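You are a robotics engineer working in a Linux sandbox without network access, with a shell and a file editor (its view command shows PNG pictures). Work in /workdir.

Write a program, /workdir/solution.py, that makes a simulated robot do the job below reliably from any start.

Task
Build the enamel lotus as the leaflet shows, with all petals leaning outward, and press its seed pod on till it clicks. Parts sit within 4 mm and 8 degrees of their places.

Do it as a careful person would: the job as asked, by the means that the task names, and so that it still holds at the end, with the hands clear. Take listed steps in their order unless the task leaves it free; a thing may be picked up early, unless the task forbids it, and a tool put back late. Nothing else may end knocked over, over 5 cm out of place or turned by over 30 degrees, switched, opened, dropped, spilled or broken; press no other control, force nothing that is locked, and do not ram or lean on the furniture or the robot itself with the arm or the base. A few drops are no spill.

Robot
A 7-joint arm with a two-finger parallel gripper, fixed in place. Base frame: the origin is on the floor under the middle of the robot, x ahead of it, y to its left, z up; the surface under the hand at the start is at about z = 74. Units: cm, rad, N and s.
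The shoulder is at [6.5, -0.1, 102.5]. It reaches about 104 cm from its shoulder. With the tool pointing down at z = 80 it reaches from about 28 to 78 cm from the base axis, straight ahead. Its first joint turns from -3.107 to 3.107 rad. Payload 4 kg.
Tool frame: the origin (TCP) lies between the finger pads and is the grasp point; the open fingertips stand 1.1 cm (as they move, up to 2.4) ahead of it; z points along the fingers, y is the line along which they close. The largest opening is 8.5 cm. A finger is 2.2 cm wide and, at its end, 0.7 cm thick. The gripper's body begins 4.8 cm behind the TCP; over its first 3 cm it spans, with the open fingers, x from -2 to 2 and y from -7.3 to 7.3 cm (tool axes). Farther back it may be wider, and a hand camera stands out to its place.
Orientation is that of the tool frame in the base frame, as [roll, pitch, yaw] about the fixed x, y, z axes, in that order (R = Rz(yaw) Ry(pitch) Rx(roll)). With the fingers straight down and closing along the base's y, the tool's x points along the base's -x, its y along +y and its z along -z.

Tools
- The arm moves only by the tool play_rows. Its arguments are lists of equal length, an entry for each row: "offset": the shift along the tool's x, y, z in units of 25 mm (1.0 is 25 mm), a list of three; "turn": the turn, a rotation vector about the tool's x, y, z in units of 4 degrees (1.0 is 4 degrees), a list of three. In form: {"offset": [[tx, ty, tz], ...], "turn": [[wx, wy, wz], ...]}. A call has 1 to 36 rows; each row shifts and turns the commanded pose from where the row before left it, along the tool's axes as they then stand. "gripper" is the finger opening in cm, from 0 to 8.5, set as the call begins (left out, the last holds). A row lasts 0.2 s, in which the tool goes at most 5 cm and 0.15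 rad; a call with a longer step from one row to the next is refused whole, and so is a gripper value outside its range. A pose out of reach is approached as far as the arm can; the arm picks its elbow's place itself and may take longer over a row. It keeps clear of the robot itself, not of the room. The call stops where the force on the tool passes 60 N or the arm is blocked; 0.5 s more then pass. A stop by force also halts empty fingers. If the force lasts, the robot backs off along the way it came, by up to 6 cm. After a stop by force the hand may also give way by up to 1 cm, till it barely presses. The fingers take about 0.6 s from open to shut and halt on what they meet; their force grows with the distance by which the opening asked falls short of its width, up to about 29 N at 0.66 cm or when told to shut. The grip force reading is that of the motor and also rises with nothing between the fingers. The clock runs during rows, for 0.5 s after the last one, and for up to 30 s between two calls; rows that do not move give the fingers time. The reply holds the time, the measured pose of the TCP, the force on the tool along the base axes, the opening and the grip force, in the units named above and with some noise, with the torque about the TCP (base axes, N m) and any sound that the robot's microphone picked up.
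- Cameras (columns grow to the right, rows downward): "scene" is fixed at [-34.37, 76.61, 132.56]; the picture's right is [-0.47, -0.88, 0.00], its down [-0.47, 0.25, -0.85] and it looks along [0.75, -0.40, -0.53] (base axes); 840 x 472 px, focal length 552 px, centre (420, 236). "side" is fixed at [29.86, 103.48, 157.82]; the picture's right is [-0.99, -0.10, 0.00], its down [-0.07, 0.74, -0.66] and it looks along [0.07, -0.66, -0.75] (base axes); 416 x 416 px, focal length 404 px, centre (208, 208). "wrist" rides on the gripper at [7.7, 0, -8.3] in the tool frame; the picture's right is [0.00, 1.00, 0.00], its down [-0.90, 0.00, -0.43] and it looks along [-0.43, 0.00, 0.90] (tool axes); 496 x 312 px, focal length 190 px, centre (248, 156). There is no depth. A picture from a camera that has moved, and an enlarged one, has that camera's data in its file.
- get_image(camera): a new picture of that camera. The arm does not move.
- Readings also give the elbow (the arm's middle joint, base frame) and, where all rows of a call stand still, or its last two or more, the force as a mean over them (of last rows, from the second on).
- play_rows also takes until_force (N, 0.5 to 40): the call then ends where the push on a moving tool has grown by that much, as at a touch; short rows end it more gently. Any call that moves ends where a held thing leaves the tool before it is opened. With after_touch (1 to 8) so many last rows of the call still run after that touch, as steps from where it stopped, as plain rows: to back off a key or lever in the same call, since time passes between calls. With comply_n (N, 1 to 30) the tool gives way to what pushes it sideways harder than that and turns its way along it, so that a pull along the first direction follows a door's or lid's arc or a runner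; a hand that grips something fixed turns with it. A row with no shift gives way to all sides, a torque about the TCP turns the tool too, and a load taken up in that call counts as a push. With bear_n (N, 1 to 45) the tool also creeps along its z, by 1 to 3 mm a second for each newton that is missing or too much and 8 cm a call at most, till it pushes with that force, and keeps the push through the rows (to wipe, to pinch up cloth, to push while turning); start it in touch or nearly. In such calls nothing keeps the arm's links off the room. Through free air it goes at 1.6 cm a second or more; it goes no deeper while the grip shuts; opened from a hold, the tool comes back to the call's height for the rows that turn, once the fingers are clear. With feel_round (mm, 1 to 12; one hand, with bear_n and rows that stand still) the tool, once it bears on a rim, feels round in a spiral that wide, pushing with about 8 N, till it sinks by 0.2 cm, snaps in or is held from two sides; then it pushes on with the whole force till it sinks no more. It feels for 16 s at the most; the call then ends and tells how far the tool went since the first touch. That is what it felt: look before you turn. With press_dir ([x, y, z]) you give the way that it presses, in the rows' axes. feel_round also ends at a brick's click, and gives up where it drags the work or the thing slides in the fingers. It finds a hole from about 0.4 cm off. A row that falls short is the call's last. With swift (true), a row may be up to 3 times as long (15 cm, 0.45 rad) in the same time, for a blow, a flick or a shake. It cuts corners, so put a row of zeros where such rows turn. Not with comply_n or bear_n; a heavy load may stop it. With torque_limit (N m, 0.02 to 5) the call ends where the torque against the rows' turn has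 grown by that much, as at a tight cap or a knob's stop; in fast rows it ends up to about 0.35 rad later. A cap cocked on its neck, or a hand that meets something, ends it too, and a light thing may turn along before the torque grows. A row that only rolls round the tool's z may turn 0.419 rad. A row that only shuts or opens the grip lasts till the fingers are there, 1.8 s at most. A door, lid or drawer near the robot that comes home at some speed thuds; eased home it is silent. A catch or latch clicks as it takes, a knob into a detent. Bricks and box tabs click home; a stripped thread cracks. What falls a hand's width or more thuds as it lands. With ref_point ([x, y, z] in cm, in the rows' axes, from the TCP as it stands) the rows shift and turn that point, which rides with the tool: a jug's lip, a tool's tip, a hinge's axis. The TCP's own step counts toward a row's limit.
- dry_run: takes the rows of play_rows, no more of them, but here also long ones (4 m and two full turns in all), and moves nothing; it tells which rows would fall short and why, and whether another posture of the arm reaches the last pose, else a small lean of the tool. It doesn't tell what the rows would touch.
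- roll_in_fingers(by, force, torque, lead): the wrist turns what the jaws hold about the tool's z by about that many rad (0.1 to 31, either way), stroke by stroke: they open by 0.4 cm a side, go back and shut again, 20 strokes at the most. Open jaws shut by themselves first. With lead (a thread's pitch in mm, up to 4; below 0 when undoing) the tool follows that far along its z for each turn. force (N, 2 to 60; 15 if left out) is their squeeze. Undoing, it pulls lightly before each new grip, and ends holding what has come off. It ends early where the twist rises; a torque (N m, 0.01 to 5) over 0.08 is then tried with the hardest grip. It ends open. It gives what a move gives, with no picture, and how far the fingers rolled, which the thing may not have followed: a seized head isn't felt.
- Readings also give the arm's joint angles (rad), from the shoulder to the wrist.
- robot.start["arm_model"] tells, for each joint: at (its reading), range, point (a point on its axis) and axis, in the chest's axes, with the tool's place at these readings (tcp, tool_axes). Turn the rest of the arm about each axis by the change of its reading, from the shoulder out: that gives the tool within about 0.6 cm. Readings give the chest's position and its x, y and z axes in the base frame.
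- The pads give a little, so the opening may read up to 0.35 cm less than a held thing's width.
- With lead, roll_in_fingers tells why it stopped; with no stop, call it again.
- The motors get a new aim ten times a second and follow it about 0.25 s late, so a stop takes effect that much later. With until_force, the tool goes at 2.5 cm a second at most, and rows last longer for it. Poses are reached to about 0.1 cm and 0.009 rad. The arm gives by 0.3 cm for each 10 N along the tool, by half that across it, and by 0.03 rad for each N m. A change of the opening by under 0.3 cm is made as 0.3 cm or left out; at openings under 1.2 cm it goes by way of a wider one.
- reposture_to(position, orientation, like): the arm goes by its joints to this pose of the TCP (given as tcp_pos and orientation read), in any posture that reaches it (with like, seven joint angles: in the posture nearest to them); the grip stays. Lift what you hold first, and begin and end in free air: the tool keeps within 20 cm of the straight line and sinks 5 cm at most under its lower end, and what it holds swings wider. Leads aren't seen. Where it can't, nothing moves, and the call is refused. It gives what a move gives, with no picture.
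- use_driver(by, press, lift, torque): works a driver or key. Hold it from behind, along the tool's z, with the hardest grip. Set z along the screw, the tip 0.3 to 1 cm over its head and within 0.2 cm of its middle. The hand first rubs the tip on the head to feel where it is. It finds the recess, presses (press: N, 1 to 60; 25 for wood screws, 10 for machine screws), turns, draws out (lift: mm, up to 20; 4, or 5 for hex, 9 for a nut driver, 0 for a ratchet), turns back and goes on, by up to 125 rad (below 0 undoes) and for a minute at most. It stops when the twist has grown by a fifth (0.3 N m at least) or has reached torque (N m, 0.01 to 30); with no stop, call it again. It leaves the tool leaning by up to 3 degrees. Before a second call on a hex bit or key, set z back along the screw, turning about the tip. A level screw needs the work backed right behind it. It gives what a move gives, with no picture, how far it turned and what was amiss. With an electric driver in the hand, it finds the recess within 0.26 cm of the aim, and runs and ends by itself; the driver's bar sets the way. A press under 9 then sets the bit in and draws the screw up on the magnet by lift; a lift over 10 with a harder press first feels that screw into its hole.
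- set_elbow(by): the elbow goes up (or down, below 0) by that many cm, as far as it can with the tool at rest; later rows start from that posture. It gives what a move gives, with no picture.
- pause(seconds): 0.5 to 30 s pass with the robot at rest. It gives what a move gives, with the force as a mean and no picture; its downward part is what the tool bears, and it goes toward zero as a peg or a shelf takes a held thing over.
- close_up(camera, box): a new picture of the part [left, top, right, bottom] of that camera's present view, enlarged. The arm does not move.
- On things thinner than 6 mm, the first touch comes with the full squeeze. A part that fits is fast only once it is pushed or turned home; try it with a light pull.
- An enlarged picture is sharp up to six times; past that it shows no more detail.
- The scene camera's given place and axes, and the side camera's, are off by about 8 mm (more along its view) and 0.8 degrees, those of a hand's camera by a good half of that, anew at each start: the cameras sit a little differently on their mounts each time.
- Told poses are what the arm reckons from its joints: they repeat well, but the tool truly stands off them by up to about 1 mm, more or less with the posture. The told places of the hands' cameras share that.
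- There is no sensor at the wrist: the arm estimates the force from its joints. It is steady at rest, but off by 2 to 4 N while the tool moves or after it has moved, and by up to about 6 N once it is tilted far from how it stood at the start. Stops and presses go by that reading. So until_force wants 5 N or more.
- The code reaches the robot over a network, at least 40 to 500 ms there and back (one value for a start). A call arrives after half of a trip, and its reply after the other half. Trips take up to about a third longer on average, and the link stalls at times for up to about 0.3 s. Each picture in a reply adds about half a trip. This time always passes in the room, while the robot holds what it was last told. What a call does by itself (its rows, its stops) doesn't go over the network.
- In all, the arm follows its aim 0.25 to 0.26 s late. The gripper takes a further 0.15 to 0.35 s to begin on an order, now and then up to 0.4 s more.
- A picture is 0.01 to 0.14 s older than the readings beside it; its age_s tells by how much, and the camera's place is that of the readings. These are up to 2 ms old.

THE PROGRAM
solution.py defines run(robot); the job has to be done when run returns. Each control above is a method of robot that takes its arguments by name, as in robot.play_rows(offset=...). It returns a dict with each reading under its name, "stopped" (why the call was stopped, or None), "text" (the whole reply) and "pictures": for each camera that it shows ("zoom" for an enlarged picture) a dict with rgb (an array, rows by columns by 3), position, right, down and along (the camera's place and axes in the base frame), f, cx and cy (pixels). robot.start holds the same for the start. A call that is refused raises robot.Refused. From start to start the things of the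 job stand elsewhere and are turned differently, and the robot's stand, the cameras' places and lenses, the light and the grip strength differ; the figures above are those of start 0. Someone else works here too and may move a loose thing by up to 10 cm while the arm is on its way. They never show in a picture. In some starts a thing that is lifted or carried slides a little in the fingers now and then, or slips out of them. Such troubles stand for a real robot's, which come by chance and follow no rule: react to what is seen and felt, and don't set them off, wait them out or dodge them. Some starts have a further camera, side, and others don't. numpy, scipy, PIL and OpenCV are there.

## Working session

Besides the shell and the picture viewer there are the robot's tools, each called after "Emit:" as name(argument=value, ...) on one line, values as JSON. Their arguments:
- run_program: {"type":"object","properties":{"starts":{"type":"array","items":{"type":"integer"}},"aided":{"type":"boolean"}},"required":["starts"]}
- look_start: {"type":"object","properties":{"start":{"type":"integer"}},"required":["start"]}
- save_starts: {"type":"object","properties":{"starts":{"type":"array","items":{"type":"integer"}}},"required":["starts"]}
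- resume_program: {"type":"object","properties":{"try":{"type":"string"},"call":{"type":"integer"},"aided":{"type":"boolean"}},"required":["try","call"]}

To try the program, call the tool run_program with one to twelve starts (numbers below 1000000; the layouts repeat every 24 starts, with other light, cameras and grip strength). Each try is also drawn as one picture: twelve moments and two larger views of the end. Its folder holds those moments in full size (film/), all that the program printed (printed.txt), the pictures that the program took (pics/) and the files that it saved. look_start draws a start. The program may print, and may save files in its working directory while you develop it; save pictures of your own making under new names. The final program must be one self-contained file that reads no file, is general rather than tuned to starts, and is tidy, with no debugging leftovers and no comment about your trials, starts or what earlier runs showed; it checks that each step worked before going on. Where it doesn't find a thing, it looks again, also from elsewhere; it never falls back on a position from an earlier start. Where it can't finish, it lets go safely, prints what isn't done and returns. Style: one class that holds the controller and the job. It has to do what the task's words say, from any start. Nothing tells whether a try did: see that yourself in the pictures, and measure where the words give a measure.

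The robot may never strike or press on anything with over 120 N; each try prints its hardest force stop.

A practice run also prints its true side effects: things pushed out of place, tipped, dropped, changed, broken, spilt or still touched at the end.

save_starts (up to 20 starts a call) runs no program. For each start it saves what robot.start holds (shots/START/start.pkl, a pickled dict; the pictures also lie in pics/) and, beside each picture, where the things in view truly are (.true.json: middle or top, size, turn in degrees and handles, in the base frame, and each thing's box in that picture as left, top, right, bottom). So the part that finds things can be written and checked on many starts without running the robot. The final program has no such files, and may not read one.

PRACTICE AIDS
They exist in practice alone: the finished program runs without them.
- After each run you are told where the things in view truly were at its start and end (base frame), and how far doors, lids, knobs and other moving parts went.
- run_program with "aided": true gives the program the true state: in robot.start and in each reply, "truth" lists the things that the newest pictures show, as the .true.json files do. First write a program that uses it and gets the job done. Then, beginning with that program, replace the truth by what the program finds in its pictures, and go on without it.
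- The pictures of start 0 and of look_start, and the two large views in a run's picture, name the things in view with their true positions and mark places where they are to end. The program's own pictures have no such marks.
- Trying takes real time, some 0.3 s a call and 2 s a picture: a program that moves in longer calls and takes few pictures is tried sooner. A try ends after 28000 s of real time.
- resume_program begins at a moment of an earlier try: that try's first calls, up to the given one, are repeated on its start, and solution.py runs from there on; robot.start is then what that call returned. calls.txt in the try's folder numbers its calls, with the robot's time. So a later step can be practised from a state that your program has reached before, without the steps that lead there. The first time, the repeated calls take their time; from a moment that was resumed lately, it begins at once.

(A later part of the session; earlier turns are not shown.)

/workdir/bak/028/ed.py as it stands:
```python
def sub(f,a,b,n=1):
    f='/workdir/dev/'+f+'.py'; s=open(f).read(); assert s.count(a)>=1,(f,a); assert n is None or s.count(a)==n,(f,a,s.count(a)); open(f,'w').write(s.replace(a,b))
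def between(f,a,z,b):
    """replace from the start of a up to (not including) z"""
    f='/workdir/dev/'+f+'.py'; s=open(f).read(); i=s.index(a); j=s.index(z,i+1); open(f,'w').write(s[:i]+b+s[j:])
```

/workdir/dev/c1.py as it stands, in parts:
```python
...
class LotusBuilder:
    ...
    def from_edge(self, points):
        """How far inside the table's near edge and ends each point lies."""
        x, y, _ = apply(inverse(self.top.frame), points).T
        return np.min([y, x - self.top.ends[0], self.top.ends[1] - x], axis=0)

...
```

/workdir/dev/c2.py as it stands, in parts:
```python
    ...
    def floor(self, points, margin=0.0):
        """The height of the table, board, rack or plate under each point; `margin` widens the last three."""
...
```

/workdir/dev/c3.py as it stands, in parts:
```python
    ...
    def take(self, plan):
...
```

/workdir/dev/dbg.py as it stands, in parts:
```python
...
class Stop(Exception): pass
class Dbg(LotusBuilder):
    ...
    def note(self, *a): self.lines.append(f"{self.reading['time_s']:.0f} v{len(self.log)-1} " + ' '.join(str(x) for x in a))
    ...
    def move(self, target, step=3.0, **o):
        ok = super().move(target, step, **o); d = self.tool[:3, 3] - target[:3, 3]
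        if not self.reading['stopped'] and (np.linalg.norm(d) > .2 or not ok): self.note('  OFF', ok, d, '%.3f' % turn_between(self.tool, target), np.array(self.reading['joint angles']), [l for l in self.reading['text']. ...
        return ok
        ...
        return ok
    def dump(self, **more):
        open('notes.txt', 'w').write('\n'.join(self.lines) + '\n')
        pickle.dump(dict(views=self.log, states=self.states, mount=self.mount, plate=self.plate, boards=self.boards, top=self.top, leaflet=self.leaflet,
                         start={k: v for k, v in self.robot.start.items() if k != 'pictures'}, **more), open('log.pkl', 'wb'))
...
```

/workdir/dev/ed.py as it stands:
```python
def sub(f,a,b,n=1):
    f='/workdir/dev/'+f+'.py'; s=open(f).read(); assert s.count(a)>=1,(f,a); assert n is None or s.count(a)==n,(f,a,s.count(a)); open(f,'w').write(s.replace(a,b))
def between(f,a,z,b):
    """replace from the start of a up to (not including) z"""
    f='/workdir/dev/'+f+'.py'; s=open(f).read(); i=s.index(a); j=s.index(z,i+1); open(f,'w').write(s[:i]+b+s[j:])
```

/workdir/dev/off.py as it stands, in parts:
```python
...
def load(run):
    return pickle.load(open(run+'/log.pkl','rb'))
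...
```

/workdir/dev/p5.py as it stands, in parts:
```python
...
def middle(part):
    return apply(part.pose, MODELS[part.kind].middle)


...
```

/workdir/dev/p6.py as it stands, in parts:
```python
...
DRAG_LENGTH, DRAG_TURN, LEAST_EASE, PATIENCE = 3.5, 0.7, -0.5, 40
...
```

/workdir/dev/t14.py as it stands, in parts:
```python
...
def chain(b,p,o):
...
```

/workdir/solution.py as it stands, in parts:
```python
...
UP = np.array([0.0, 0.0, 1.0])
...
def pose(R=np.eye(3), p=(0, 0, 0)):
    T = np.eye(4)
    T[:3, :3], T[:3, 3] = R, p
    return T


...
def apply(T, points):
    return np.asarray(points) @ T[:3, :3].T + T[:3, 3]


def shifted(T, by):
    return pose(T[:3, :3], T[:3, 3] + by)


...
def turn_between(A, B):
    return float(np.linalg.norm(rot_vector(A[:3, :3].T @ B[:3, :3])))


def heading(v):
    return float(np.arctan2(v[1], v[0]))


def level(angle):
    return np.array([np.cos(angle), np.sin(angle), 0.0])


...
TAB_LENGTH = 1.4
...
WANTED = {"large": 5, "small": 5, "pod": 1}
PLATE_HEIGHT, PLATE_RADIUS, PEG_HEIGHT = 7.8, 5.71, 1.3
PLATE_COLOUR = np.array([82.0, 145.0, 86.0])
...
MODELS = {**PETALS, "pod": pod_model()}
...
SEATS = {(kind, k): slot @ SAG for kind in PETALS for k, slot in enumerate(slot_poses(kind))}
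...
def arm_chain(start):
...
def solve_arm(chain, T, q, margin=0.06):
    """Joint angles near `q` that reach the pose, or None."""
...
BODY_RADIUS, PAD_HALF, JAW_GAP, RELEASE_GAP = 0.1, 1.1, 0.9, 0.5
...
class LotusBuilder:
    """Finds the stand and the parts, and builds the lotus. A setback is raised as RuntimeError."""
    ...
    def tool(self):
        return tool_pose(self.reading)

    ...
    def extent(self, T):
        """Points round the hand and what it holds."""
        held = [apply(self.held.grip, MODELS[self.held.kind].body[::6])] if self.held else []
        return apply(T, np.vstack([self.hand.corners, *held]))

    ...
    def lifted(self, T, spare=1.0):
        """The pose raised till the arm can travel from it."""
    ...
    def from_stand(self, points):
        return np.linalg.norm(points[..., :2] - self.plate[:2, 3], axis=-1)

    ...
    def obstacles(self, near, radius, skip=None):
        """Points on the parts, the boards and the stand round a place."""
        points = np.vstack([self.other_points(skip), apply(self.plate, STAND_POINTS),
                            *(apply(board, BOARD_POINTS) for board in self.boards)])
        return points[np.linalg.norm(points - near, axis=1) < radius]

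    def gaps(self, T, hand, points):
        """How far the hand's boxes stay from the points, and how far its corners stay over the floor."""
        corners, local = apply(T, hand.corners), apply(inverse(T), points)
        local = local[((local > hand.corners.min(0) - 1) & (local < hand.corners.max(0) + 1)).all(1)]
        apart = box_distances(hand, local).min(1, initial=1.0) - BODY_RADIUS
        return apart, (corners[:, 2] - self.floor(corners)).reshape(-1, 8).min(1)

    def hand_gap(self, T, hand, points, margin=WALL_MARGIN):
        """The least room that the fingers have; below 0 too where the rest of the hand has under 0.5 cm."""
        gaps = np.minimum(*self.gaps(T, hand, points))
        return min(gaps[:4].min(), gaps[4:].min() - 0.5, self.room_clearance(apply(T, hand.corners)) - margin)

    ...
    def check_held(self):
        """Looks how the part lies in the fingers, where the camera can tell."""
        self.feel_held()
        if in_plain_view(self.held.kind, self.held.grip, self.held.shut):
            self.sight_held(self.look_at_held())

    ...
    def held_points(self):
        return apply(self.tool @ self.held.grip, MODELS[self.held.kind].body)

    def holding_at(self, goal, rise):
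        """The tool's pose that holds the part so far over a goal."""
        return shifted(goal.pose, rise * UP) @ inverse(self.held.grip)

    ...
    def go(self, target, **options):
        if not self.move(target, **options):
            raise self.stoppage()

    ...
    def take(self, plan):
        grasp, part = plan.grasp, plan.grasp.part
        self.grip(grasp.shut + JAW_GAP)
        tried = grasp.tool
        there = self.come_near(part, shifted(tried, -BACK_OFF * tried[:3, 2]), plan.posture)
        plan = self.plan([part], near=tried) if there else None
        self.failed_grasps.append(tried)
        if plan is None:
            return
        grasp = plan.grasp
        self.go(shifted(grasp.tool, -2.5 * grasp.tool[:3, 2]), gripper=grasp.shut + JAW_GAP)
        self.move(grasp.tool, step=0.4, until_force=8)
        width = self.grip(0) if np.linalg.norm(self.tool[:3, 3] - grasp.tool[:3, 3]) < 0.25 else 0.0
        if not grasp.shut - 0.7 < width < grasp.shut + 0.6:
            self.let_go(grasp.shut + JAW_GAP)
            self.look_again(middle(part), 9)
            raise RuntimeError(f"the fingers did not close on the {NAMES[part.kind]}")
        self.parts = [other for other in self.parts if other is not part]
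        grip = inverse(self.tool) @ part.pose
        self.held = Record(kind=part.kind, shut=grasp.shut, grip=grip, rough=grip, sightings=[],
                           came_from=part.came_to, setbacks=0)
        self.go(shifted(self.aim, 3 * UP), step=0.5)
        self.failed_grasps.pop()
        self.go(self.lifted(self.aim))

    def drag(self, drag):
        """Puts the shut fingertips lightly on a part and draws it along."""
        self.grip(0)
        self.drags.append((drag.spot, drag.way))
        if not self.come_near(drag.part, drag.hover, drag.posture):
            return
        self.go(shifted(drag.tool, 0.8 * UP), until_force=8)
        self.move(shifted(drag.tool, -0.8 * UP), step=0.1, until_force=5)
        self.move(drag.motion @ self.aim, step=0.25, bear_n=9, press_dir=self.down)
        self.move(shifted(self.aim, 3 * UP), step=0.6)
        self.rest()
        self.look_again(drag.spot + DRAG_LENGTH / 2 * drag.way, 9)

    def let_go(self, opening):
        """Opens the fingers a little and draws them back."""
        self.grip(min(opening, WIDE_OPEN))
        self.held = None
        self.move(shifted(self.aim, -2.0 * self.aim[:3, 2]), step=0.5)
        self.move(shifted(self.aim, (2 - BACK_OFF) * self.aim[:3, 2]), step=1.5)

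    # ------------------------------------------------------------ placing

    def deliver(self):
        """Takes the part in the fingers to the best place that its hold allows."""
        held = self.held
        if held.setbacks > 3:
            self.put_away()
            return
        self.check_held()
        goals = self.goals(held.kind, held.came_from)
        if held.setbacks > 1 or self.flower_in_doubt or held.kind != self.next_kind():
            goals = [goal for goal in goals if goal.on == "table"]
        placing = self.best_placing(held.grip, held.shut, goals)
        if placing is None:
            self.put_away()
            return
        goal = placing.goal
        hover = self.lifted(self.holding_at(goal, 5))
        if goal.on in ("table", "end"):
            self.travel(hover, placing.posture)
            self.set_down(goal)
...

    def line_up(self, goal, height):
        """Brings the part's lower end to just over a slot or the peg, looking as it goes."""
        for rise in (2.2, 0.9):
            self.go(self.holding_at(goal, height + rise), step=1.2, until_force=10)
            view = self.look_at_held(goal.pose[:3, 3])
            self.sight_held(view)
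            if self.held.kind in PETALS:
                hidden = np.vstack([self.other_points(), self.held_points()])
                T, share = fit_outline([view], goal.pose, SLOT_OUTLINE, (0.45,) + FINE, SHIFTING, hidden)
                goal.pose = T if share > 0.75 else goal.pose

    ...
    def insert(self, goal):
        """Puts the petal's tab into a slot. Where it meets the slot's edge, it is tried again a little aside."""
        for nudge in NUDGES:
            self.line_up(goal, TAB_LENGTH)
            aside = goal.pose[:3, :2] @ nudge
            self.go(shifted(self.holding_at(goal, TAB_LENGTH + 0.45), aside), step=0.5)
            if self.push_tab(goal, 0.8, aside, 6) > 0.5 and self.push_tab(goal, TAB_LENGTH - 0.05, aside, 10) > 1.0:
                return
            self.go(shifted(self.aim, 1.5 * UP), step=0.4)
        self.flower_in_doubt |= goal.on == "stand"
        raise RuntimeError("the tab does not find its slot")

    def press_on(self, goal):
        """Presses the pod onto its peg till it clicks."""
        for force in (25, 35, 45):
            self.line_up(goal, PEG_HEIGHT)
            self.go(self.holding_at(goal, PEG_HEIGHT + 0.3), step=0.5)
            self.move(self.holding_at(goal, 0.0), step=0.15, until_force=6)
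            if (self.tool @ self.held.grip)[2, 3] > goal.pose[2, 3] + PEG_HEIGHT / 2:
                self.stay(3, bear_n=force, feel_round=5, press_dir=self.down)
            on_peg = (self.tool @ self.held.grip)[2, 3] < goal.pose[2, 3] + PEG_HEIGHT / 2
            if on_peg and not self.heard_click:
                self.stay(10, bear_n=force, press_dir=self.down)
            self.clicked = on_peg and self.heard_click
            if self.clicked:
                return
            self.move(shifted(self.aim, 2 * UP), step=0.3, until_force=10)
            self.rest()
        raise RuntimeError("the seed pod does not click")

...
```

```bash
cd /workdir && cat dev/mk.sh && sh dev/mk.sh dev/dbg.py && tail -3 solution.py && cat dev/base.py | head -50
```

```text
cat dev/p1.py dev/p2.py dev/p3.py $(ls dev/p4.py dev/p5.py dev/p6.py 2>/dev/null) dev/c1.py $(ls dev/c2.py dev/c3.py 2>/dev/null) "$@" > solution.py
    except Exception: print(traceback.format_exc()[-500:])
    else: b.finish()
    print(' '.join(b.short), 'flower', len(b.flower), 'real', round(time.time() - b.t0)); b.dump()
import numpy as np, pickle, time
from scipy.spatial.transform import Rotation as Rot

def rotv(v): return Rot.from_rotvec(v).as_matrix()
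def logr(R): return Rot.from_matrix(R).as_rotvec()
def unit(v):
    v=np.asarray(v,float); return v/np.linalg.norm(v)
def pose(R=np.eye(3),p=(0,0,0)):
    T=np.eye(4); T[:3,:3]=R; T[:3,3]=p; return T
def inv(T): return pose(T[:3,:3].T,-T[:3,:3].T@T[:3,3])
def tool_of(r): return pose(Rot.from_euler('xyz',r['orientation']).as_matrix(), r['tcp_pos'])
def cam_of(p):
    R=Rot.from_matrix(np.array([p['right'],p['down'],p['along']]).T).as_matrix()
    return pose(R,p['position'])

class Arm:
    def __init__(s,start):
        m=start['arm_model']; s.q0=np.array(m['at']); s.lim=np.array(m['range'])
        s.pt=np.array(m['point'])+start['chest position']; s.ax=np.array([unit(a) for a in m['axis']])
        s.T0=pose(Rot.from_matrix(np.array(m['tool_axes']).T).as_matrix(), np.array(m['tcp'])+start['chest position'])
    def fk(s,q):
        R=np.eye(3); t=np.zeros(3); P=[];A=[]
        for i in range(7):
            P.append(R@s.pt[i]+t); A.append(R@s.ax[i])
            r=rotv(s.ax[i]*(q[i]-s.q0[i]))
            t=t+R@(s.pt[i]-r@s.pt[i]); R=R@r
        return pose(R,t)@s.T0, np.array(P), np.array(A)
    def ik(s,T,q):
        q=np.array(q,float)
        for it in range(80):
            F,P,A=s.fk(q)
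            e=np.r_[T[:3,3]-F[:3,3],30*logr(T[:3,:3]@F[:3,:3].T)]
            if np.linalg.norm(e)<.02: return q
            J=np.vstack([np.cross(A,F[:3,3]-P).T,30*A.T])
            dq=J.T@np.linalg.solve(J@J.T+4*np.eye(6),e)
            dq*=min(1,.4/np.abs(dq).max())
            q=np.clip(q+dq,s.lim[:,0]+.05,s.lim[:,1]-.05)
        return None
CAM=pose(np.array([[0,1,0],[-.9030,0,-.4296],[-.4296,0,.9030]]).T,[7.65,0,-8.3])
CAM[:3,:3]=Rot.from_matrix(CAM[:3,:3]).as_matrix()
class Dev:
    def __init__(s,robot):
        s.robot=robot; s.r=robot.start; s.arm=Arm(robot.start); s.log=[]
    @property
    def T(s): return tool_of(s.r)
    def rows(s,T,step=4.,ang=.12,**kw):
        T0=s.T; rv=logr(T0[:3,:3].T@T[:3,:3]); d=T[:3,3]-T0[:3,3]
        n=int(max(1,np.ceil(np.linalg.norm(d)/step),np.ceil(np.linalg.norm(rv)/ang)))
        off=[(( T0[:3,:3]@rotv(rv*i/n)).T@d/n/2.5).tolist() for i in range(n)]
        tn=[(rv/n/np.radians(4)).tolist()]*n
```

Emit:
run_program(starts=[93,96,99])

```text
start 93: the program ran to its end; ended at 2053 s after 1012 calls; force stops 0; side effects: none; picture: runs/033_start93/film.png
truly, at the start (base frame, cm): lotus stand middle [41.3, 24.7, 78.5], turned -87.0 degrees; large petal middle [26.5, 53.6, 75.0], turned 146.0 degrees; large petal middle [20.7, 61.9, 76.0], turned 18.0 degrees; large petal middle [21.8, 48.5, 78.4], turned 52.0 degrees; large petal middle [28.8, 67.6, 74.7], turned 35.0 degrees; large petal middle [7.9, 61.9, 75.0], turned -80.0 degrees; small petal middle [59.6, 2.6, 75.8], turned 31.0 degrees; small petal middle [49.9, 10.4, 74.8], turned 17.0 degrees; small petal middle [69.3, -1.6, 75.0], turned -115.0 degrees; small petal middle [67.9, 27.1, 75.4], turned 46.0 degrees; small petal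 middle [75.9, 17.2, 75.4], turned -58.0 degrees; seed pod middle [74.1, 2.6, 76.1], turned -9.0 degrees; small petal board middle [66.0, 12.6, 75.2], turned -50.0 degrees
truly, at the end (base frame, cm): lotus stand middle [41.3, 24.7, 78.5], turned -87.0 degrees; large petal middle [38.8, 31.3, 83.7], turned 111.0 degrees; large petal middle [47.3, 20.7, 83.7], turned -33.0 degrees; large petal middle [46.9, 29.1, 83.7], turned 39.0 degrees; large petal middle [39.4, 17.8, 83.7], turned -105.0 degrees; large petal middle [34.2, 24.4, 83.7], turned -177.0 degrees; small petal middle [38.1, 26.9, 84.4], turned 147.0 degrees; small petal middle [38.3, 22.2, 84.4], turned -141.0 degrees; small petal middle [42.3, 28.5, 84.4], turned 75.0 degrees; small petal middle [45.2, 24.9, 84.4], turned 3.0 degrees; small petal middle [42.7, 21.0, 84.4], turned -69.0 degrees; seed pod middle [41.3, 24.7, 84.1], turned -79.0 degrees; small petal board middle [66.0, 12.6, 75.2], turned -50.0 degrees
Setback: the fingers did not close on the small petal.
Setback: stopped in row 2: the held thing left the tool.
Setback: the held thing left the tool.
Setback: stopped in row 4: the held thing left the tool.
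Setback: the held thing left the tool.
Setback: stopped in row 3: the held thing left the tool.
The lotus is built and its pod has clicked.
e e lS lS lS lSx lS i e ! ! e sS sR sS sT e sR ! e sR sS sT e sR sS sTc e ! e i sR sS i ! e pE ! e i pS i flower 11 real 2088

start 96: the program ran to its end; ended at 2776 s after 1390 calls; force stops 0; side effects: none; picture: runs/033_start96/film.png
truly, at the start (base frame, cm): lotus stand middle [38.8, 32.6, 78.5], turned 101.0 degrees; large petal middle [11.4, 58.5, 74.8], turned -51.0 degrees; large petal middle [33.6, 54.7, 75.2], turned 83.0 degrees; large petal middle [24.3, 48.7, 76.0], turned 20.0 degrees; large petal middle [21.9, 68.0, 75.0], turned -135.0 degrees; large petal middle [27.6, 73.0, 74.5], turned -126.0 degrees; small petal middle [60.0, 13.7, 79.1], turned 46.0 degrees; small petal middle [55.2, 11.5, 75.8], turned 15.0 degrees; small petal middle [64.3, 1.0, 74.7], turned 89.0 degrees; small petal middle [59.5, 7.9, 75.6], turned 11.0 degrees; small petal middle [87.0, 9.1, 74.5], turned -133.0 degrees; seed pod middle [73.4, 21.4, 76.4], turned -140.0 degrees; large petal board middle [26.6, 56.8, 75.2], turned -60.0 degrees
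truly, at the end (base frame, cm): lotus stand middle [38.6, 32.4, 78.5], turned 98.0 degrees; large petal middle [41.7, 26.0, 83.7], turned -64.0 degrees; large petal middle [33.4, 27.4, 83.7], turned -136.0 degrees; large petal middle [45.6, 33.4, 83.7], turned 8.0 degrees; large petal middle [32.3, 35.7, 83.7], turned 152.0 degrees; large petal middle [39.8, 39.4, 83.7], turned 80.0 degrees; small petal middle [42.0, 30.5, 84.4], turned -28.0 degrees; small petal middle [36.9, 35.9, 84.4], turned 116.0 degrees; small petal middle [34.7, 31.8, 84.4], turned -172.0 degrees; small petal middle [41.4, 35.1, 84.4], turned 44.0 degrees; small petal middle [37.9, 28.5, 84.4], turned -100.0 degrees; seed pod middle [38.6, 32.4, 84.1], turned -97.0 degrees; small petal board middle [71.3, 13.0, 75.2], turned -44.0 degrees
Setback: the held thing left the tool.
Setback: the tab does not find its slot.
Setback: the held thing left the tool.
Setback: the held thing left the tool.
Setback: stopped in row 2: the held thing left the tool.
The lotus is built and its pod has clicked.
e e lS lTc e ! e lTc e lS lTc e lS lTc e lS e e e lTc e lSxxxxxxxx ! lT e i lS i sS sS sT e sR ! e i ! e ? e sR sS ! e sTc e sR sS 0 DRAG e i 0 DRAG e i 0 DRAG e 0 DRAG e 0 DRAG e sR sS i pE pS i flower 11 real 2886

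start 99: the program ran to its end; ended at 2188 s after 1096 calls; force stops 0; side effects: none; picture: runs/033_start99/film.png
truly, at the start (base frame, cm): lotus stand middle [42.1, 26.5, 78.5], turned 57.0 degrees; large petal middle [34.5, 54.8, 75.0], turned -122.0 degrees; large petal middle [21.8, 65.5, 75.2], turned -30.0 degrees; large petal middle [24.9, 43.5, 75.2], turned -165.0 degrees; large petal middle [8.3, 54.9, 75.2], turned -55.0 degrees; large petal middle [29.5, 60.5, 74.7], turned 54.0 degrees; small petal middle [64.6, 28.7, 75.2], turned -34.0 degrees; small petal middle [62.4, 22.0, 76.2], turned 164.0 degrees; small petal middle [49.2, 10.0, 74.6], turned -28.0 degrees; small petal middle [77.9, 16.5, 74.5], turned -37.0 degrees; small petal middle [66.4, 17.7, 76.1], turned 27.0 degrees; seed pod middle [68.7, 3.6, 76.4], turned -18.0 degrees; small petal board middle [63.8, 12.9, 75.2], turned -57.0 degrees
truly, at the end (base frame, cm): lotus stand middle [42.1, 26.5, 78.5], turned 57.0 degrees; large petal middle [40.3, 19.6, 83.7], turned -105.0 degrees; large petal middle [39.5, 33.2, 83.7], turned 111.0 degrees; large petal middle [47.6, 31.1, 83.7], turned 39.0 degrees; large petal middle [35.0, 26.1, 83.7], turned -177.0 degrees; large petal middle [48.1, 22.7, 83.7], turned -33.0 degrees; small petal middle [43.1, 30.3, 84.4], turned 75.0 degrees; small petal middle [39.1, 24.0, 84.4], turned -141.0 degrees; small petal middle [46.0, 26.8, 84.4], turned 3.0 degrees; small petal middle [38.8, 28.6, 84.4], turned 147.0 degrees; small petal middle [43.5, 22.9, 84.4], turned -69.0 degrees; seed pod middle [42.1, 26.5, 84.1], turned 40.0 degrees; small petal board middle [63.7, 12.9, 75.2], turned -57.0 degrees
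The lotus is built and its pod has clicked.
e e lS lS lS lS lTc e lR lS i sS sT e sTc e DRAG e sT e sT e sS sTc e sT e sR sS DRAG e sTc e sT e sR sS DRAG e sRx sS i pE pS i flower 11 real 2294
```

```bash
cd /workdir && sh dev/mk.sh && cmp solution.py bak/030/solution.py && cat > dev/t52.py <<'E'
import sys,json,pickle,numpy as np
sys.path.insert(0,'.')
from solution import *
np.set_printoptions(precision=2,suppress=True)
for s,pic,pts in ((93,345,[(247,97),(247,160),(247,220)]),(99,592,[(245,97),(245,155),(248,222)])):
    L=pickle.load(open(f'runs/033_start{s}/log.pkl','rb')); plate=L['plate']
    j=json.load(open(f'runs/031_start{s}/pics/{pic}_zoom.json'))
    im=cv2.imread(f'runs/031_start{s}/pics/{pic}_zoom.png'); k=im.shape[1]/496
    cam=pose(np.array([j['right'],j['down'],j['along']]).T,j['position'])@L['mount']
    fl=np.vstack([apply(plate@SEATS['large',n],MODELS['large'].body) for n in range(5)])
    print(s,'plate',plate[:3,3],'flower reach',np.linalg.norm(fl[:,:2]-plate[:2,3],axis=1).max(),'z',fl[:,2].min(),fl[:,2].max())
    for u,v in pts:
        d=cam[:3,:3]@[(u*k-j['cx'])/j['f'],(v*k-j['cy'])/j['f'],1]
        p=cam[:3,3]+d*(plate[2,3]-PLATE_HEIGHT+0.6-cam[2,3])/d[2]
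        print('  ',p,'r %.1f'%np.linalg.norm(p[:2]-plate[:2,3]),'plan distance to large petals %.1f'%np.linalg.norm(fl[:,:2]-p[:2],axis=1).min())
E
python3 dev/t52.py
```

```text
93 plate [41.36 24.69 81.87] flower reach 9.932982187341402 z 80.58023673018369 86.6646154266359
   [55.19 26.4  74.67] r 13.9 plan distance to large petals 6.1
   [52.01 27.64 74.67] r 11.0 plan distance to large petals 2.7
   [47.87 29.26 74.67] r 7.9 plan distance to large petals 0.2
99 plate [42.18 26.37 81.86] flower reach 9.932982187341393 z 80.56918472213628 86.6535634185885
   [43.12 10.3  74.66] r 16.1 plan distance to large petals 7.0
   [41.96 13.17 74.66] r 13.2 plan distance to large petals 3.9
   [40.   17.61 74.66] r 9.0 plan distance to large petals 0.1
```

```bash
cd /workdir && cat > dev/t53.py <<'E'
import sys,glob,pickle,numpy as np
sys.path.insert(0,'.')
from solution import *
np.set_printoptions(precision=2,suppress=True)
def builder(L):
    b=LotusBuilder.__new__(LotusBuilder); b.chain=arm_chain(L['start']); b.top,b.leaflet=L['top'],L['leaflet']; b.random=np.random.default_rng(0)
    return b
def load(b,st):
    for k in ('parts','flower','plate','boards','failed_grasps','drags','held'): setattr(b,k,st[k])
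    b.table=b.plate[2,3]-PLATE_HEIGHT
if __name__=='__main__':
  G=[];Tn=[]
  for f in sorted(glob.glob('runs/02[89]_*/log.pkl')+glob.glob('runs/033_*/log.pkl')):
    L=pickle.load(open(f,'rb')); b=builder(L); V=L['views']; S=L['states']
    for st,nx in zip(S,S[1:]):
        if st['name']!='deliver': continue
        load(b,st); vs=[(i,V[i]) for i in range(st['v'],nx['v']) if V[i]['tag'] in('insert','set_down','press_on')]
        for (i,v),(j,w) in zip(vs,vs[1:]):
            t=turn_between(v['tool'],w['tool']); Tn.append(t)
            if t>0.15: print(f,i,v['tag'],'turn %.2f'%t)
        if vs:
            i,v=vs[-1]; b.reading={'grip_width':v['grip']}
            drop={'insert':0,'set_down':2.5,'press_on':2.2}[v['tag']]
            T=shifted(v['tool'],-drop*UP)
            g=b.hand_gap(T,b.hand,b.obstacles(T[:3,3],30)); G.append(g)
            if g<-0.15: print(f,i,v['tag'],'gap %.2f'%g, np.minimum(*b.gaps(T,b.hand,b.obstacles(T[:3,3],30))).round(1))
  print(len(G),np.percentile(G,[0,1,5,50]),len(Tn),np.percentile(Tn,[50,95,99,100]))
E
python3 dev/t53.py
```

```text
runs/028_start21/log.pkl 226 set_down gap -0.78 [ 0.9  0.9  0.9  0.9  0.9  0.9  0.9  0.9  0.9  0.9  0.9  0.9  0.9  0.9
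  0.9 -0.3  0.9]
runs/028_start64/log.pkl 161 insert gap -0.16 [ 0.2  0.4  0.6 -0.1  0.9  0.9  0.9  0.9  0.3  0.9  0.9  0.9  0.9  0.9
  0.9  0.9  0.9]
runs/028_start68/log.pkl 127 set_down turn 0.33
runs/028_start68/log.pkl 128 set_down gap -0.23 [-0.2  0.9  0.1  0.9  0.9  0.9  0.9  0.9  0.9  0.9  0.9  0.9  0.9  0.9
  0.9  0.9  0.9]
runs/029_start77/log.pkl 230 set_down turn 0.23
488 [-0.78  0.05  0.16  0.4 ] 1412 [0.   0.03 0.06 0.33]
```

```bash
cd /workdir && for p in "028_start21 22[3-6]" "028_start68 12[5-8]" "029_start77 2(28|29|30|31)"; do set -- $p; echo == $1; grep -E " v$2 " runs/$1/notes.txt | cut -c1-200; done; sed -n 236,365p dev/p3.py
```

```text
== 028_start21
1734 v223  renew True [ 0.01 -0.04  0.  ] 0.6
1734 v223  replan pod [68.68 21.55 76.49] -> end shut 3.2 worth 0.72 0.17 tilt 30 grip [ 2.64 -0.    3.48] [-131.8   15.2   76.8]
1738 v223   play {'until_force': 8} stop: None F [-1.1, 1.8, 1.3] w 4.1 z 77.64
1740 v223   play {'gripper': 0.0} stop: None F [-2.4, 1.5, 0.9] w 3.16 z 77.69
1744 v224   held n0 0.55 tab moved [ 0.07 -0.08  0.07] turn [0. 0. 0.] vs rough [0. 0. 0.]
1744 v224   route 3 edge 29 top 94 clear 0.1
1752 v224 set_down pod end None [38.44 44.44 74.07] [ 0.  0. 60.] tilt 49
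1753 v225   held n0 0.63 tab moved [ 0.05  0.   -0.01] turn [-0.   4.6 -0. ] vs rough [ 0. -0.  0.]
1757 v226   held n0 0.61 tab moved [ 0.01  0.   -0.03] turn [0. 0. 0.] vs rough [0. 0. 0.]
1760 v226   play {'until_force': 6} stop: None F [-1.4, 3.3, 5.3] w 3.16 z 78.37
1765 v226 plan pod [38.44 44.44 76.67] -> stand shut 3.2 worth 0.50 0.50 tilt 0 grip [0.   0.   5.31] [180.   0.   0.]
== 028_start68
1003 v125  renew True [ 0.   -0.05  0.  ] 0.1
1003 v125  replan small [36.53 46.01 74.29] -> table shut 4.2 worth 0.52 -1.32 tilt 1 grip [3.53 0.   1.82] [ 180.  -70. -180.]
1007 v125   play {'until_force': 8} stop: None F [0.8, -1.0, 0.9] w 5.04 z 76.34
1009 v125   play {'gripper': 0.0} stop: None F [0.8, -1.0, 1.1] w 4.12 z 76.4
1013 v126   held n1 0.99 tab moved [-0.46 -0.07  0.93] turn [-7.7 -4.8 -1.5] vs rough [-0.42 -0.03  0.82]
1014 v126   route 1 edge 24 top 89 clear 0.5
1017 v126 set_down small table None [32.76 46.24 74.8 ] [-0.  71.  -3.5] tilt 9
1018 v127   held n2 0.99 tab moved [ 0.04 -0.04 -0.08] turn [-16.3   1.7 -10.1] vs rough [-0.37 -0.07  0.72]
1024 v128   held n3 0.98 tab moved [-0.02  0.01  0.05] turn [ 8.1 -0.1  3.8] vs rough [-0.41 -0.07  0.79]
1027 v128   play {'until_force': 6} stop: None F [-0.5, -0.4, 0.2] w 4.12 z 77.12
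== 029_start77
2164 v228  renew True [0.27 0.38 0.  ] 3.2
2164 v228  replan pod [73.77  2.52 76.44] -> end shut 3.2 worth 0.70 0.07 tilt 15 grip [-3.24  0.    2.61] [-115.4  -37.2  -74. ]
2168 v228   play {'until_force': 8} stop: None F [1.6, 0.3, 2.5] w 4.1 z 77.86
2170 v228   play {'gripper': 0.0} stop: None F [2.2, 1.0, 2.7] w 3.17 z 77.9
2174 v229   held n0 0.55 tab moved [ 0.11 -0.02 -0.51] turn [0. 0. 0.] vs rough [0. 0. 0.]
2174 v229   route 2 edge 23 top 92 clear -0.3
2182 v229 set_down pod end None [54.6  25.65 74.01] [0. 0. 0.] tilt 69
2183 v230   held n0 0.65 tab moved [-0.17  0.    1.79] turn [-0.1 13.2  0. ] vs rough [ 0. -0. -0.]
2190 v231   held n0 0.58 tab moved [-0.02  0.01  0.03] turn [0. 0. 0.] vs rough [0. 0. 0.]
2193 v231   play {'until_force': 6} stop: None F [2.2, 0.4, 2.2] w 3.13 z 78.88
2197 v231 plan pod [54.6  25.65 76.61] -> stand shut 3.2 worth 0.50 0.50 tilt 0 grip [0.   0.   5.31] [180.   0.   0.]

def plate_outline(filled):
    """The plate's free slots, and its rim where the wall under it doesn't show."""
    slots = slot_edges([T for kind in PETALS for k, T in enumerate(slot_poses(kind)) if (kind, k) not in filled])

    def outline(eye):
        rim = [(PLATE_RADIUS * level(a), level(a + np.pi / 2), level(a), np.array([1.0, -1.0, 0.0]))
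               for a in rad(np.arange(0, 360, 4)) if level(a) @ eye < PLATE_RADIUS + 1]
        return [np.array(column) for column in zip(*slots, *rim)]
    return outline


def points_in_sight(view, T, outline, others):
    return int(in_sight(view, apply(T, outline(apply(inverse(T), view.camera[:3, 3]))[0]), others).sum())


def apparent_shift(view, outline, A, B):
    """How far an outline moves across the line of sight from one pose to another."""
    eye = apply(inverse(A), view.camera[:3, 3])
    points = outline(eye)[0]
    pixels = np.abs(project(view, apply(A, points)) - project(view, apply(B, points))).max(initial=0)
    return pixels * np.linalg.norm(eye) / view.f


def find_edges(view, T, outline, reach, others=()):
    """Searches across each outline point, `reach` cm either way, for its colour change."""
    points, along, out, colours = outline(apply(inverse(T), view.camera[:3, 3]))
    world = apply(T, points)
    seen = in_sight(view, world, others)
    if seen.sum() < 8:
        return None
    points, world, along, out, colours = (a[seen] for a in (points, world, along, out, colours))
    pixels = project(view, world)
    normals = unit((project(view, world + 0.01 * along @ T[:3, :3].T) - pixels)[:, ::-1] * [1, -1])
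    normals *= np.sign(((project(view, world + 0.01 * out @ T[:3, :3].T) - pixels) * normals).sum(1))[:, None]
    scale = view.f / ((world - view.camera[:3, 3]) @ view.camera[:3, 2]).mean()
    span = max(2.0, reach * scale)
    step = max(0.5, span / 16)
    steps = np.arange(-np.ceil(span / step) - 4, np.ceil(span / step) + 5) * step
    spots = (pixels[:, None] + normals[:, None] * steps[:, None]).astype(np.float32)
    samples = cv2.remap(view.rgb, spots[..., 0], spots[..., 1], cv2.INTER_LINEAR, borderMode=cv2.BORDER_REPLICATE)
    change = gaussian_filter1d(samples, 1.8, axis=1, order=1)[:, 4:-4]
    change = np.where(colours.any(1)[:, None], (change * colours[:, None]).sum(2), 1.5 * np.linalg.norm(change, axis=2))
    steps = steps[4:-4]
    best = (change * (1 - 0.4 * (steps / span) ** 2)).argmax(1).clip(1, len(steps) - 2)
    before, peak, after = (change[np.arange(len(best)), best + k] for k in (-1, 0, 1))
    found = (peak > max(1.2, 0.2 * np.percentile(peak, 70))) & (peak > 0.97 * np.maximum(before, after))
    miss = steps[best] + step * np.clip(0.5 * (before - after) / np.minimum(before - 2 * peak + after, -1e-6), -1, 1)
    return Record(points=points, world=world, normals=normals, miss=miss, found=found, scale=scale,
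                  pixels=pixels + normals * miss[:, None])


def fit_outline(views, T, outline, reaches, free=ANYHOW, others=()):
    """Moves a pose till its outline lies on the edges in the views.

    `free` marks the turns about and the shifts along the base axes that may change. Returns the
    pose and the share of the outline in sight that agrees with the pictures.
    """
    free = np.array(free, bool)
    share, tolerance = 0.0, 0.04 if len(views) == 1 else 0.065  # The arm's own error sets views apart.
    for reach in reaches:
        edges = [(view, find_edges(view, T, outline, reach, others)) for view in views]
        edges = [(view, e) for view, e in edges if e]
        if sum(e.found.sum() for _, e in edges) < 12:
            return T, 0.0
        pivot = np.vstack([e.world for _, e in edges]).mean(0)
        slopes, misses, limits = [], [], []
        for view, e in edges:
            local = apply(inverse(view.camera), e.world)
            pull = np.c_[e.normals, -(e.normals * local[:, :2]).sum(1) / local[:, 2]] * view.f / local[:, 2:]
            pull = pull @ view.camera[:3, :3].T / e.scale
            slopes.append(np.c_[np.cross(e.world - pivot, pull), pull][e.found][:, free])
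            misses.append(e.miss[e.found] / e.scale)
            limits.append(np.full(e.found.sum(), max(tolerance, 0.9 / e.scale)))
        slopes, misses, limits = np.vstack(slopes), np.concatenate(misses), np.concatenate(limits)
        damping = np.diag(np.array([8, 8, 8, 0.6, 0.6, 0.6])[free] * reach ** 2)
        move = np.zeros(free.sum())
        for width in (1.0, 0.5, 0.3, 0.2):
            weights = 1 / (1 + ((misses - slopes @ move) / (width * reach)) ** 2) ** 2
            move = np.linalg.solve(slopes.T * weights @ slopes + damping, slopes.T * weights @ misses)
        share = (np.abs(misses - slopes @ move) < limits).sum() / sum(len(e.found) for _, e in edges)
        twist = np.zeros(6)
        twist[free] = move
        R = rot(twist[:3])
        T = pose(R, pivot + twist[3:] - R @ pivot) @ T
    return T, float(share)


def fingers_outline(opening):
    """The pads' rounded ends as the wrist camera sees them, in the tool frame, with the jaws wide open."""
    X, Y, Z = np.eye(3)
    rows = []
    for s in (1, -1):
        for t in np.linspace(0, 1, 8):
            rows.append(([1.1, s * (opening / 2 + 0.2 + 0.4 * t), 0.65], Y, Z, np.array([1, 0.3, -0.8])))
            rows.append(([1.3 * t - 0.7, s * opening / 2, 1.0], X, -s * Y, BRIGHTER))
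    return fixed_outline(rows)


def solve_mount(sightings, opening):
    """The correction of the wrist camera's mount, and the plate's pose, from (view, plate) pairs.

    The slots have to agree from view to view, and the fingertips have to show where they are.
    """
    first = sightings[0][1]
    slots, fingers = [], []
    for view, plate in sightings:
        plate = plate @ flat_pose((0, 0, 0), rad(72) * round(heading(plate[:3, :3].T @ first[:3, 0]) / rad(72)))
        slots.append((view, find_edges(view, plate, STAND_OUTLINE, 0.1)))

    def unpack(x):
        return pose(rot(x[:3]), x[3:6]), flat_pose(first[:3, 3] + x[6:9], heading(first[:, 0]) + x[9])

    def misses(x):
        mount, plate = unpack(x)
        rows = [x[:3] * 8, x[3:6] * 0.1]
        for view, e, T in [(view, e, plate) for view, e in slots] + [(view, e, view.tool) for view, e in fingers]:
            pixels = project(remounted(view, mount), apply(T, e.points))
            rows.append(((pixels - e.pixels) * e.normals).sum(1)[e.found] / e.scale)
        return np.concatenate(rows)

    x = np.zeros(10)
    for reach in (0.4, 0.15, None):
        result = least_squares(misses, x, loss="soft_l1", f_scale=0.04)
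        x = result.x
        if reach:
            views = [remounted(view, unpack(x)[0]) for view, _ in sightings]
            fingers = [(view, find_edges(view, view.tool, fingers_outline(opening), reach)) for view in views]
            fingers = [(view, e) for view, e in fingers if e]
    return (*unpack(x), float(np.median(np.abs(result.fun))))
```

```bash
cd /workdir && python3 - <<'E'
exec(open('dev/ed.py').read())
sub('p1','PLATE_HEIGHT, PLATE_RADIUS, PEG_HEIGHT = 7.8, 5.71, 1.3','PLATE_HEIGHT, PLATE_RADIUS, PEG_HEIGHT, FLOWER_RADIUS = 7.8, 5.71, 1.3, 10.0')
sub('c3','''        self.go(shifted(grasp.tool, -2.5 * grasp.tool[:3, 2]), gripper=grasp.shut + JAW_GAP)
''','''        self.go(shifted(grasp.tool, -2.5 * grasp.tool[:3, 2]), gripper=grasp.shut + JAW_GAP, until_force=12)
''')
sub('c3','''        self.failed_grasps.pop()
        self.go(self.lifted(self.aim))

''','''        self.failed_grasps.pop()
        self.draw_out()
        self.go(self.lifted(self.aim))

    def draw_out(self):
        """Where the hand or its part is under the flower, draws them sideways till they can rise past its petals."""
        under = self.extent(self.aim)
        if self.from_stand(under[under[:, 2] < self.plate[2, 3]]).min(initial=np.inf) > FLOWER_RADIUS + 1:
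            return
        points, body = self.obstacles(self.aim[:3, 3], 30), self.held_points()
        others, outward = cKDTree(points), heading(body.mean(0) - self.plate[:3, 3])

        def worth(shift):
            if solve_arm(self.chain, shifted(self.aim, shift), np.array(self.reading["joint angles"])) is None:
                return -np.inf
            room = min(min(others.query(body + step)[0].min() - 1, 0.3,
                           self.hand_gap(shifted(self.aim, step), self.hand, points))
                       for step in [shift / 2, *(shift + rise * UP for rise in range(11))])
            return room - 0.02 * np.linalg.norm(shift)

        shifts = [length * level(outward + side) for length, side in product((2, 4, 7), (0, 0.6, -0.6, 1.2, -1.2))]
        self.go(shifted(self.aim, max([0 * UP, *shifts], key=worth)), step=0.6, until_force=10)

''')
sub('c3','''    def line_up(self, goal, height):
''','''    def bring(self, goal, rise, step, aside=0.0):
        """Takes the part to so far over a goal, unless it now lies so in the fingers that the hand has no room."""
        T = self.holding_at(goal, 0.0)
        if turn_between(T, self.aim) > 0.35 or self.hand_gap(T, self.hand, self.obstacles(T[:3, 3], 30)) < -0.5:
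            raise RuntimeError("the part seems to have turned in the fingers")
        self.go(shifted(T, rise * UP + aside), step=step, until_force=10)

    def line_up(self, goal, height):
''')
sub('c3','self.go(self.holding_at(goal, height + rise), step=1.2, until_force=10)','self.bring(goal, height + rise, 1.2)')
sub('c3','self.go(shifted(self.holding_at(goal, TAB_LENGTH + 0.45), aside), step=0.5)','self.bring(goal, TAB_LENGTH + 0.45, 0.5, aside)')
sub('c3','self.go(self.holding_at(goal, PEG_HEIGHT + 0.3), step=0.5)','self.bring(goal, PEG_HEIGHT + 0.3, 0.5)')
sub('c3','''        self.check_held()
        self.go(self.holding_at(goal, 2.5), until_force=10)
        self.check_held()
        self.go(self.holding_at(goal, 1.0), step=1.0)
''','''        for rise, step in ((2.5, 3.0), (1.0, 1.0)):
            self.check_held()
            self.bring(goal, rise, step)
''')
E
sh dev/mk.sh; diff bak/030/solution.py solution.py; awk 'length>120' solution.py | wc -l; grep -n "def solve_arm" -A22 solution.py; grep -n "self.go(\|self.move(" solution.py | cut -c1-150
```

```text
124c124
< PLATE_HEIGHT, PLATE_RADIUS, PEG_HEIGHT = 7.8, 5.71, 1.3
---
> PLATE_HEIGHT, PLATE_RADIUS, PEG_HEIGHT, FLOWER_RADIUS = 7.8, 5.71, 1.3, 10.0
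1945c1945
<         self.go(shifted(grasp.tool, -2.5 * grasp.tool[:3, 2]), gripper=grasp.shut + JAW_GAP)
---
>         self.go(shifted(grasp.tool, -2.5 * grasp.tool[:3, 2]), gripper=grasp.shut + JAW_GAP, until_force=12)
1957a1958
>         self.draw_out()
1959a1961,1979
>     def draw_out(self):
>         """Where the hand or its part is under the flower, draws them sideways till they can rise past its petals."""
>         under = self.extent(self.aim)
>         if self.from_stand(under[under[:, 2] < self.plate[2, 3]]).min(initial=np.inf) > FLOWER_RADIUS + 1:
>             return
>         points, body = self.obstacles(self.aim[:3, 3], 30), self.held_points()
>         others, outward = cKDTree(points), heading(body.mean(0) - self.plate[:3, 3])
> 
>         def worth(shift):
>             if solve_arm(self.chain, shifted(self.aim, shift), np.array(self.reading["joint angles"])) is None:
>                 return -np.inf
>             room = min(min(others.query(body + step)[0].min() - 1, 0.3,
>                            self.hand_gap(shifted(self.aim, step), self.hand, points))
>                        for step in [shift / 2, *(shift + rise * UP for rise in range(11))])
>             return room - 0.02 * np.linalg.norm(shift)
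> 
>         shifts = [length * level(outward + side) for length, side in product((2, 4, 7), (0, 0.6, -0.6, 1.2, -1.2))]
>         self.go(shifted(self.aim, max([0 * UP, *shifts], key=worth)), step=0.6, until_force=10)
> 
2056a2077,2083
>     def bring(self, goal, rise, step, aside=0.0):
>         """Takes the part to so far over a goal, unless it now lies so in the fingers that the hand has no room."""
>         T = self.holding_at(goal, 0.0)
>         if turn_between(T, self.aim) > 0.35 or self.hand_gap(T, self.hand, self.obstacles(T[:3, 3], 30)) < -0.5:
>             raise RuntimeError("the part seems to have turned in the fingers")
>         self.go(shifted(T, rise * UP + aside), step=step, until_force=10)
> 
2060c2087
<             self.go(self.holding_at(goal, height + rise), step=1.2, until_force=10)
---
>             self.bring(goal, height + rise, 1.2)
2081c2108
<             self.go(shifted(self.holding_at(goal, TAB_LENGTH + 0.45), aside), step=0.5)
---
>             self.bring(goal, TAB_LENGTH + 0.45, 0.5, aside)
2092c2119
<             self.go(self.holding_at(goal, PEG_HEIGHT + 0.3), step=0.5)
---
>             self.bring(goal, PEG_HEIGHT + 0.3, 0.5)
2108,2111c2135,2137
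<         self.check_held()
<         self.go(self.holding_at(goal, 2.5), until_force=10)
<         self.check_held()
<         self.go(self.holding_at(goal, 1.0), step=1.0)
---
>         for rise, step in ((2.5, 3.0), (1.0, 1.0)):
>             self.check_held()
>             self.bring(goal, rise, step)
0
298:def solve_arm(chain, T, q, margin=0.06):
299-    """Joint angles near `q` that reach the pose, or None."""
300-    low, high = chain.limits.T + [[margin], [-margin]]
301-    q = np.clip(q, low, high)
302-    for _ in range(40):
303-        reached, points, axes = forward(chain, q)
304-        error = np.r_[T[:3, 3] - reached[:3, 3], 30 * rot_vector(T[:3, :3] @ reached[:3, :3].T)]
305-        if np.linalg.norm(error) < 0.05:
306-            return q
307-        J = np.vstack([np.cross(axes, reached[:3, 3] - points).T, 30 * axes.T])
308-        for _ in range(2):
309-            step = J.T @ np.linalg.solve(J @ J.T + 2 * np.eye(6), error)
310-            J[:, ((q <= low) & (step < 0)) | ((q >= high) & (step > 0))] = 0
311-        q = np.clip(q + step * min(1, 0.3 / np.abs(step).max()), low, high)
312-    return None
313-
314-
315-def plain_posture(chain, T):
316-    """Rough joint angles for a pose with the elbow on top, or None where it is out of reach."""
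317-    wrist = T[:3, 3] - WRIST_BACK * T[:3, 2] - chain.shoulder
318-    out, distance = np.hypot(*wrist[:2]), np.linalg.norm(wrist)
319-    if out < 20 or not 28 < distance < 72:
320-        return None
1296:            self.move(self.lifted(self.aim))
1901:        if not self.move(target, **options):
1907:        self.go(hover, until_force=12)
1945:        self.go(shifted(grasp.tool, -2.5 * grasp.tool[:3, 2]), gripper=grasp.shut + JAW_GAP, until_force=12)
1946:        self.move(grasp.tool, step=0.4, until_force=8)
1956:        self.go(shifted(self.aim, 3 * UP), step=0.5)
1959:        self.go(self.lifted(self.aim))
1978:        self.go(shifted(self.aim, max([0 * UP, *shifts], key=worth)), step=0.6, until_force=10)
1986:        self.go(shifted(drag.tool, 0.8 * UP), until_force=8)
1987:        self.move(shifted(drag.tool, -0.8 * UP), step=0.1, until_force=5)
1988:        self.move(drag.motion @ self.aim, step=0.25, bear_n=9, press_dir=self.down)
1989:        self.move(shifted(self.aim, 3 * UP), step=0.6)
1997:        self.move(shifted(self.aim, -2.0 * self.aim[:3, 2]), step=0.5)
1998:        self.move(shifted(self.aim, (2 - BACK_OFF) * self.aim[:3, 2]), step=1.5)
2082:        self.go(shifted(T, rise * UP + aside), step=step, until_force=10)
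2098:        self.move(shifted(self.holding_at(goal, TAB_LENGTH - depth), aside), step=0.15, until_force=force)
2111:            self.go(shifted(self.aim, 1.5 * UP), step=0.4)
2120:            self.move(self.holding_at(goal, 0.0), step=0.15, until_force=6)
2129:            self.move(shifted(self.aim, 2 * UP), step=0.3, until_force=10)
2138:        self.move(self.holding_at(goal, 0.0), step=0.2, until_force=6)
2152:                self.move(shifted(T, 7 * UP))
2153:                self.move(T, step=0.3, until_force=6)
2164:        self.move(self.lifted(self.aim), step=1.5)
2204:            self.move(self.raised(self.lifted(self.aim), 8))
```

```bash
cd /workdir && python3 - <<'E'
exec(open('dev/ed.py').read())
sub('c3','self.move(shifted(T, 7 * UP))','self.move(shifted(T, 7 * UP), until_force=10)')
s=open('dev/dbg.py').read()
s=s.replace('''    def dump(self, **more):''','''    def draw_out(self):
        a = self.aim; super().draw_out(); d = self.aim[:3, 3] - a[:3, 3]
        if self.aim is not a: self.short.append('OUT%.0f' % np.linalg.norm(d)); self.note('draw_out', d, 'r %.1f' % self.from_stand(self.held_points()).min())
    def dump(self, **more):''')
open('dev/dbg.py','w').write(s)
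open('dev/under.py','w').write('''
class Under(Dbg):
    staging = True; maxset = 25
    def near_stand(self): return [p for p in self.parts if self.from_stand(middle(p)) < 13]
    def free_spots(self, skip=None):
        if not self.staging: return super().free_spots(skip)
        a = heading(self.chain.shoulder - self.plate[:3, 3])
        S = [np.r_[self.plate[:2, 3], self.table] + 9.9 * level(a + s) for s in (1.3, -1.3, 2.4, -2.4, 0.4)]
        pts = self.obstacles(self.plate[:3, 3], 30, skip); pts = pts[self.from_stand(pts) > 6.5]
        return [(s, 0) for s in S if self.floor(s[None], 3)[0] == self.table and np.linalg.norm(pts[:, :2] - s[:2], axis=1).min() > 4.2 and self.from_edge(s[None])[0] > 7][:2]
    def goals(self, kind, came_to, skip=None):
        G = super().goals(kind, None if self.staging else came_to, skip)
        return [g for g in G if g.on == 'table'] if self.staging else G
    def fetch(self, kind):
        if self.staging:
            self.n = getattr(self, 'n', 0) + 1
            plan = self.n < 7 and len(self.near_stand()) < 3 and self.plan([p for p in self.parts if p.kind == 'small' and self.from_stand(middle(p)) > 13])
            if plan: return self.take(plan)
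            self.staging = False; self.short.append('|staged %d|' % len(self.near_stand()))
        if kind == 'small':
            if not self.near_stand() and not any(p.came_to == 'rack' for p in self.parts): raise Stop()
            plan = self.plan(self.near_stand())
            if plan and plan.ease > LEAST_EASE: self.short.append('U'); return self.take(plan)
        super().fetch(kind)
Dbg = Under
''')
E
grep -n "PATIENCE" dev/*.py | head -3; sh dev/mk.sh dev/dbg.py dev/under.py; python3 -c "import solution"
```

```text
dev/c3.py:474:        while idle < PATIENCE:
dev/p6.py:10:DRAG_LENGTH, DRAG_TURN, LEAST_EASE, PATIENCE = 3.5, 0.7, -0.5, 40
```

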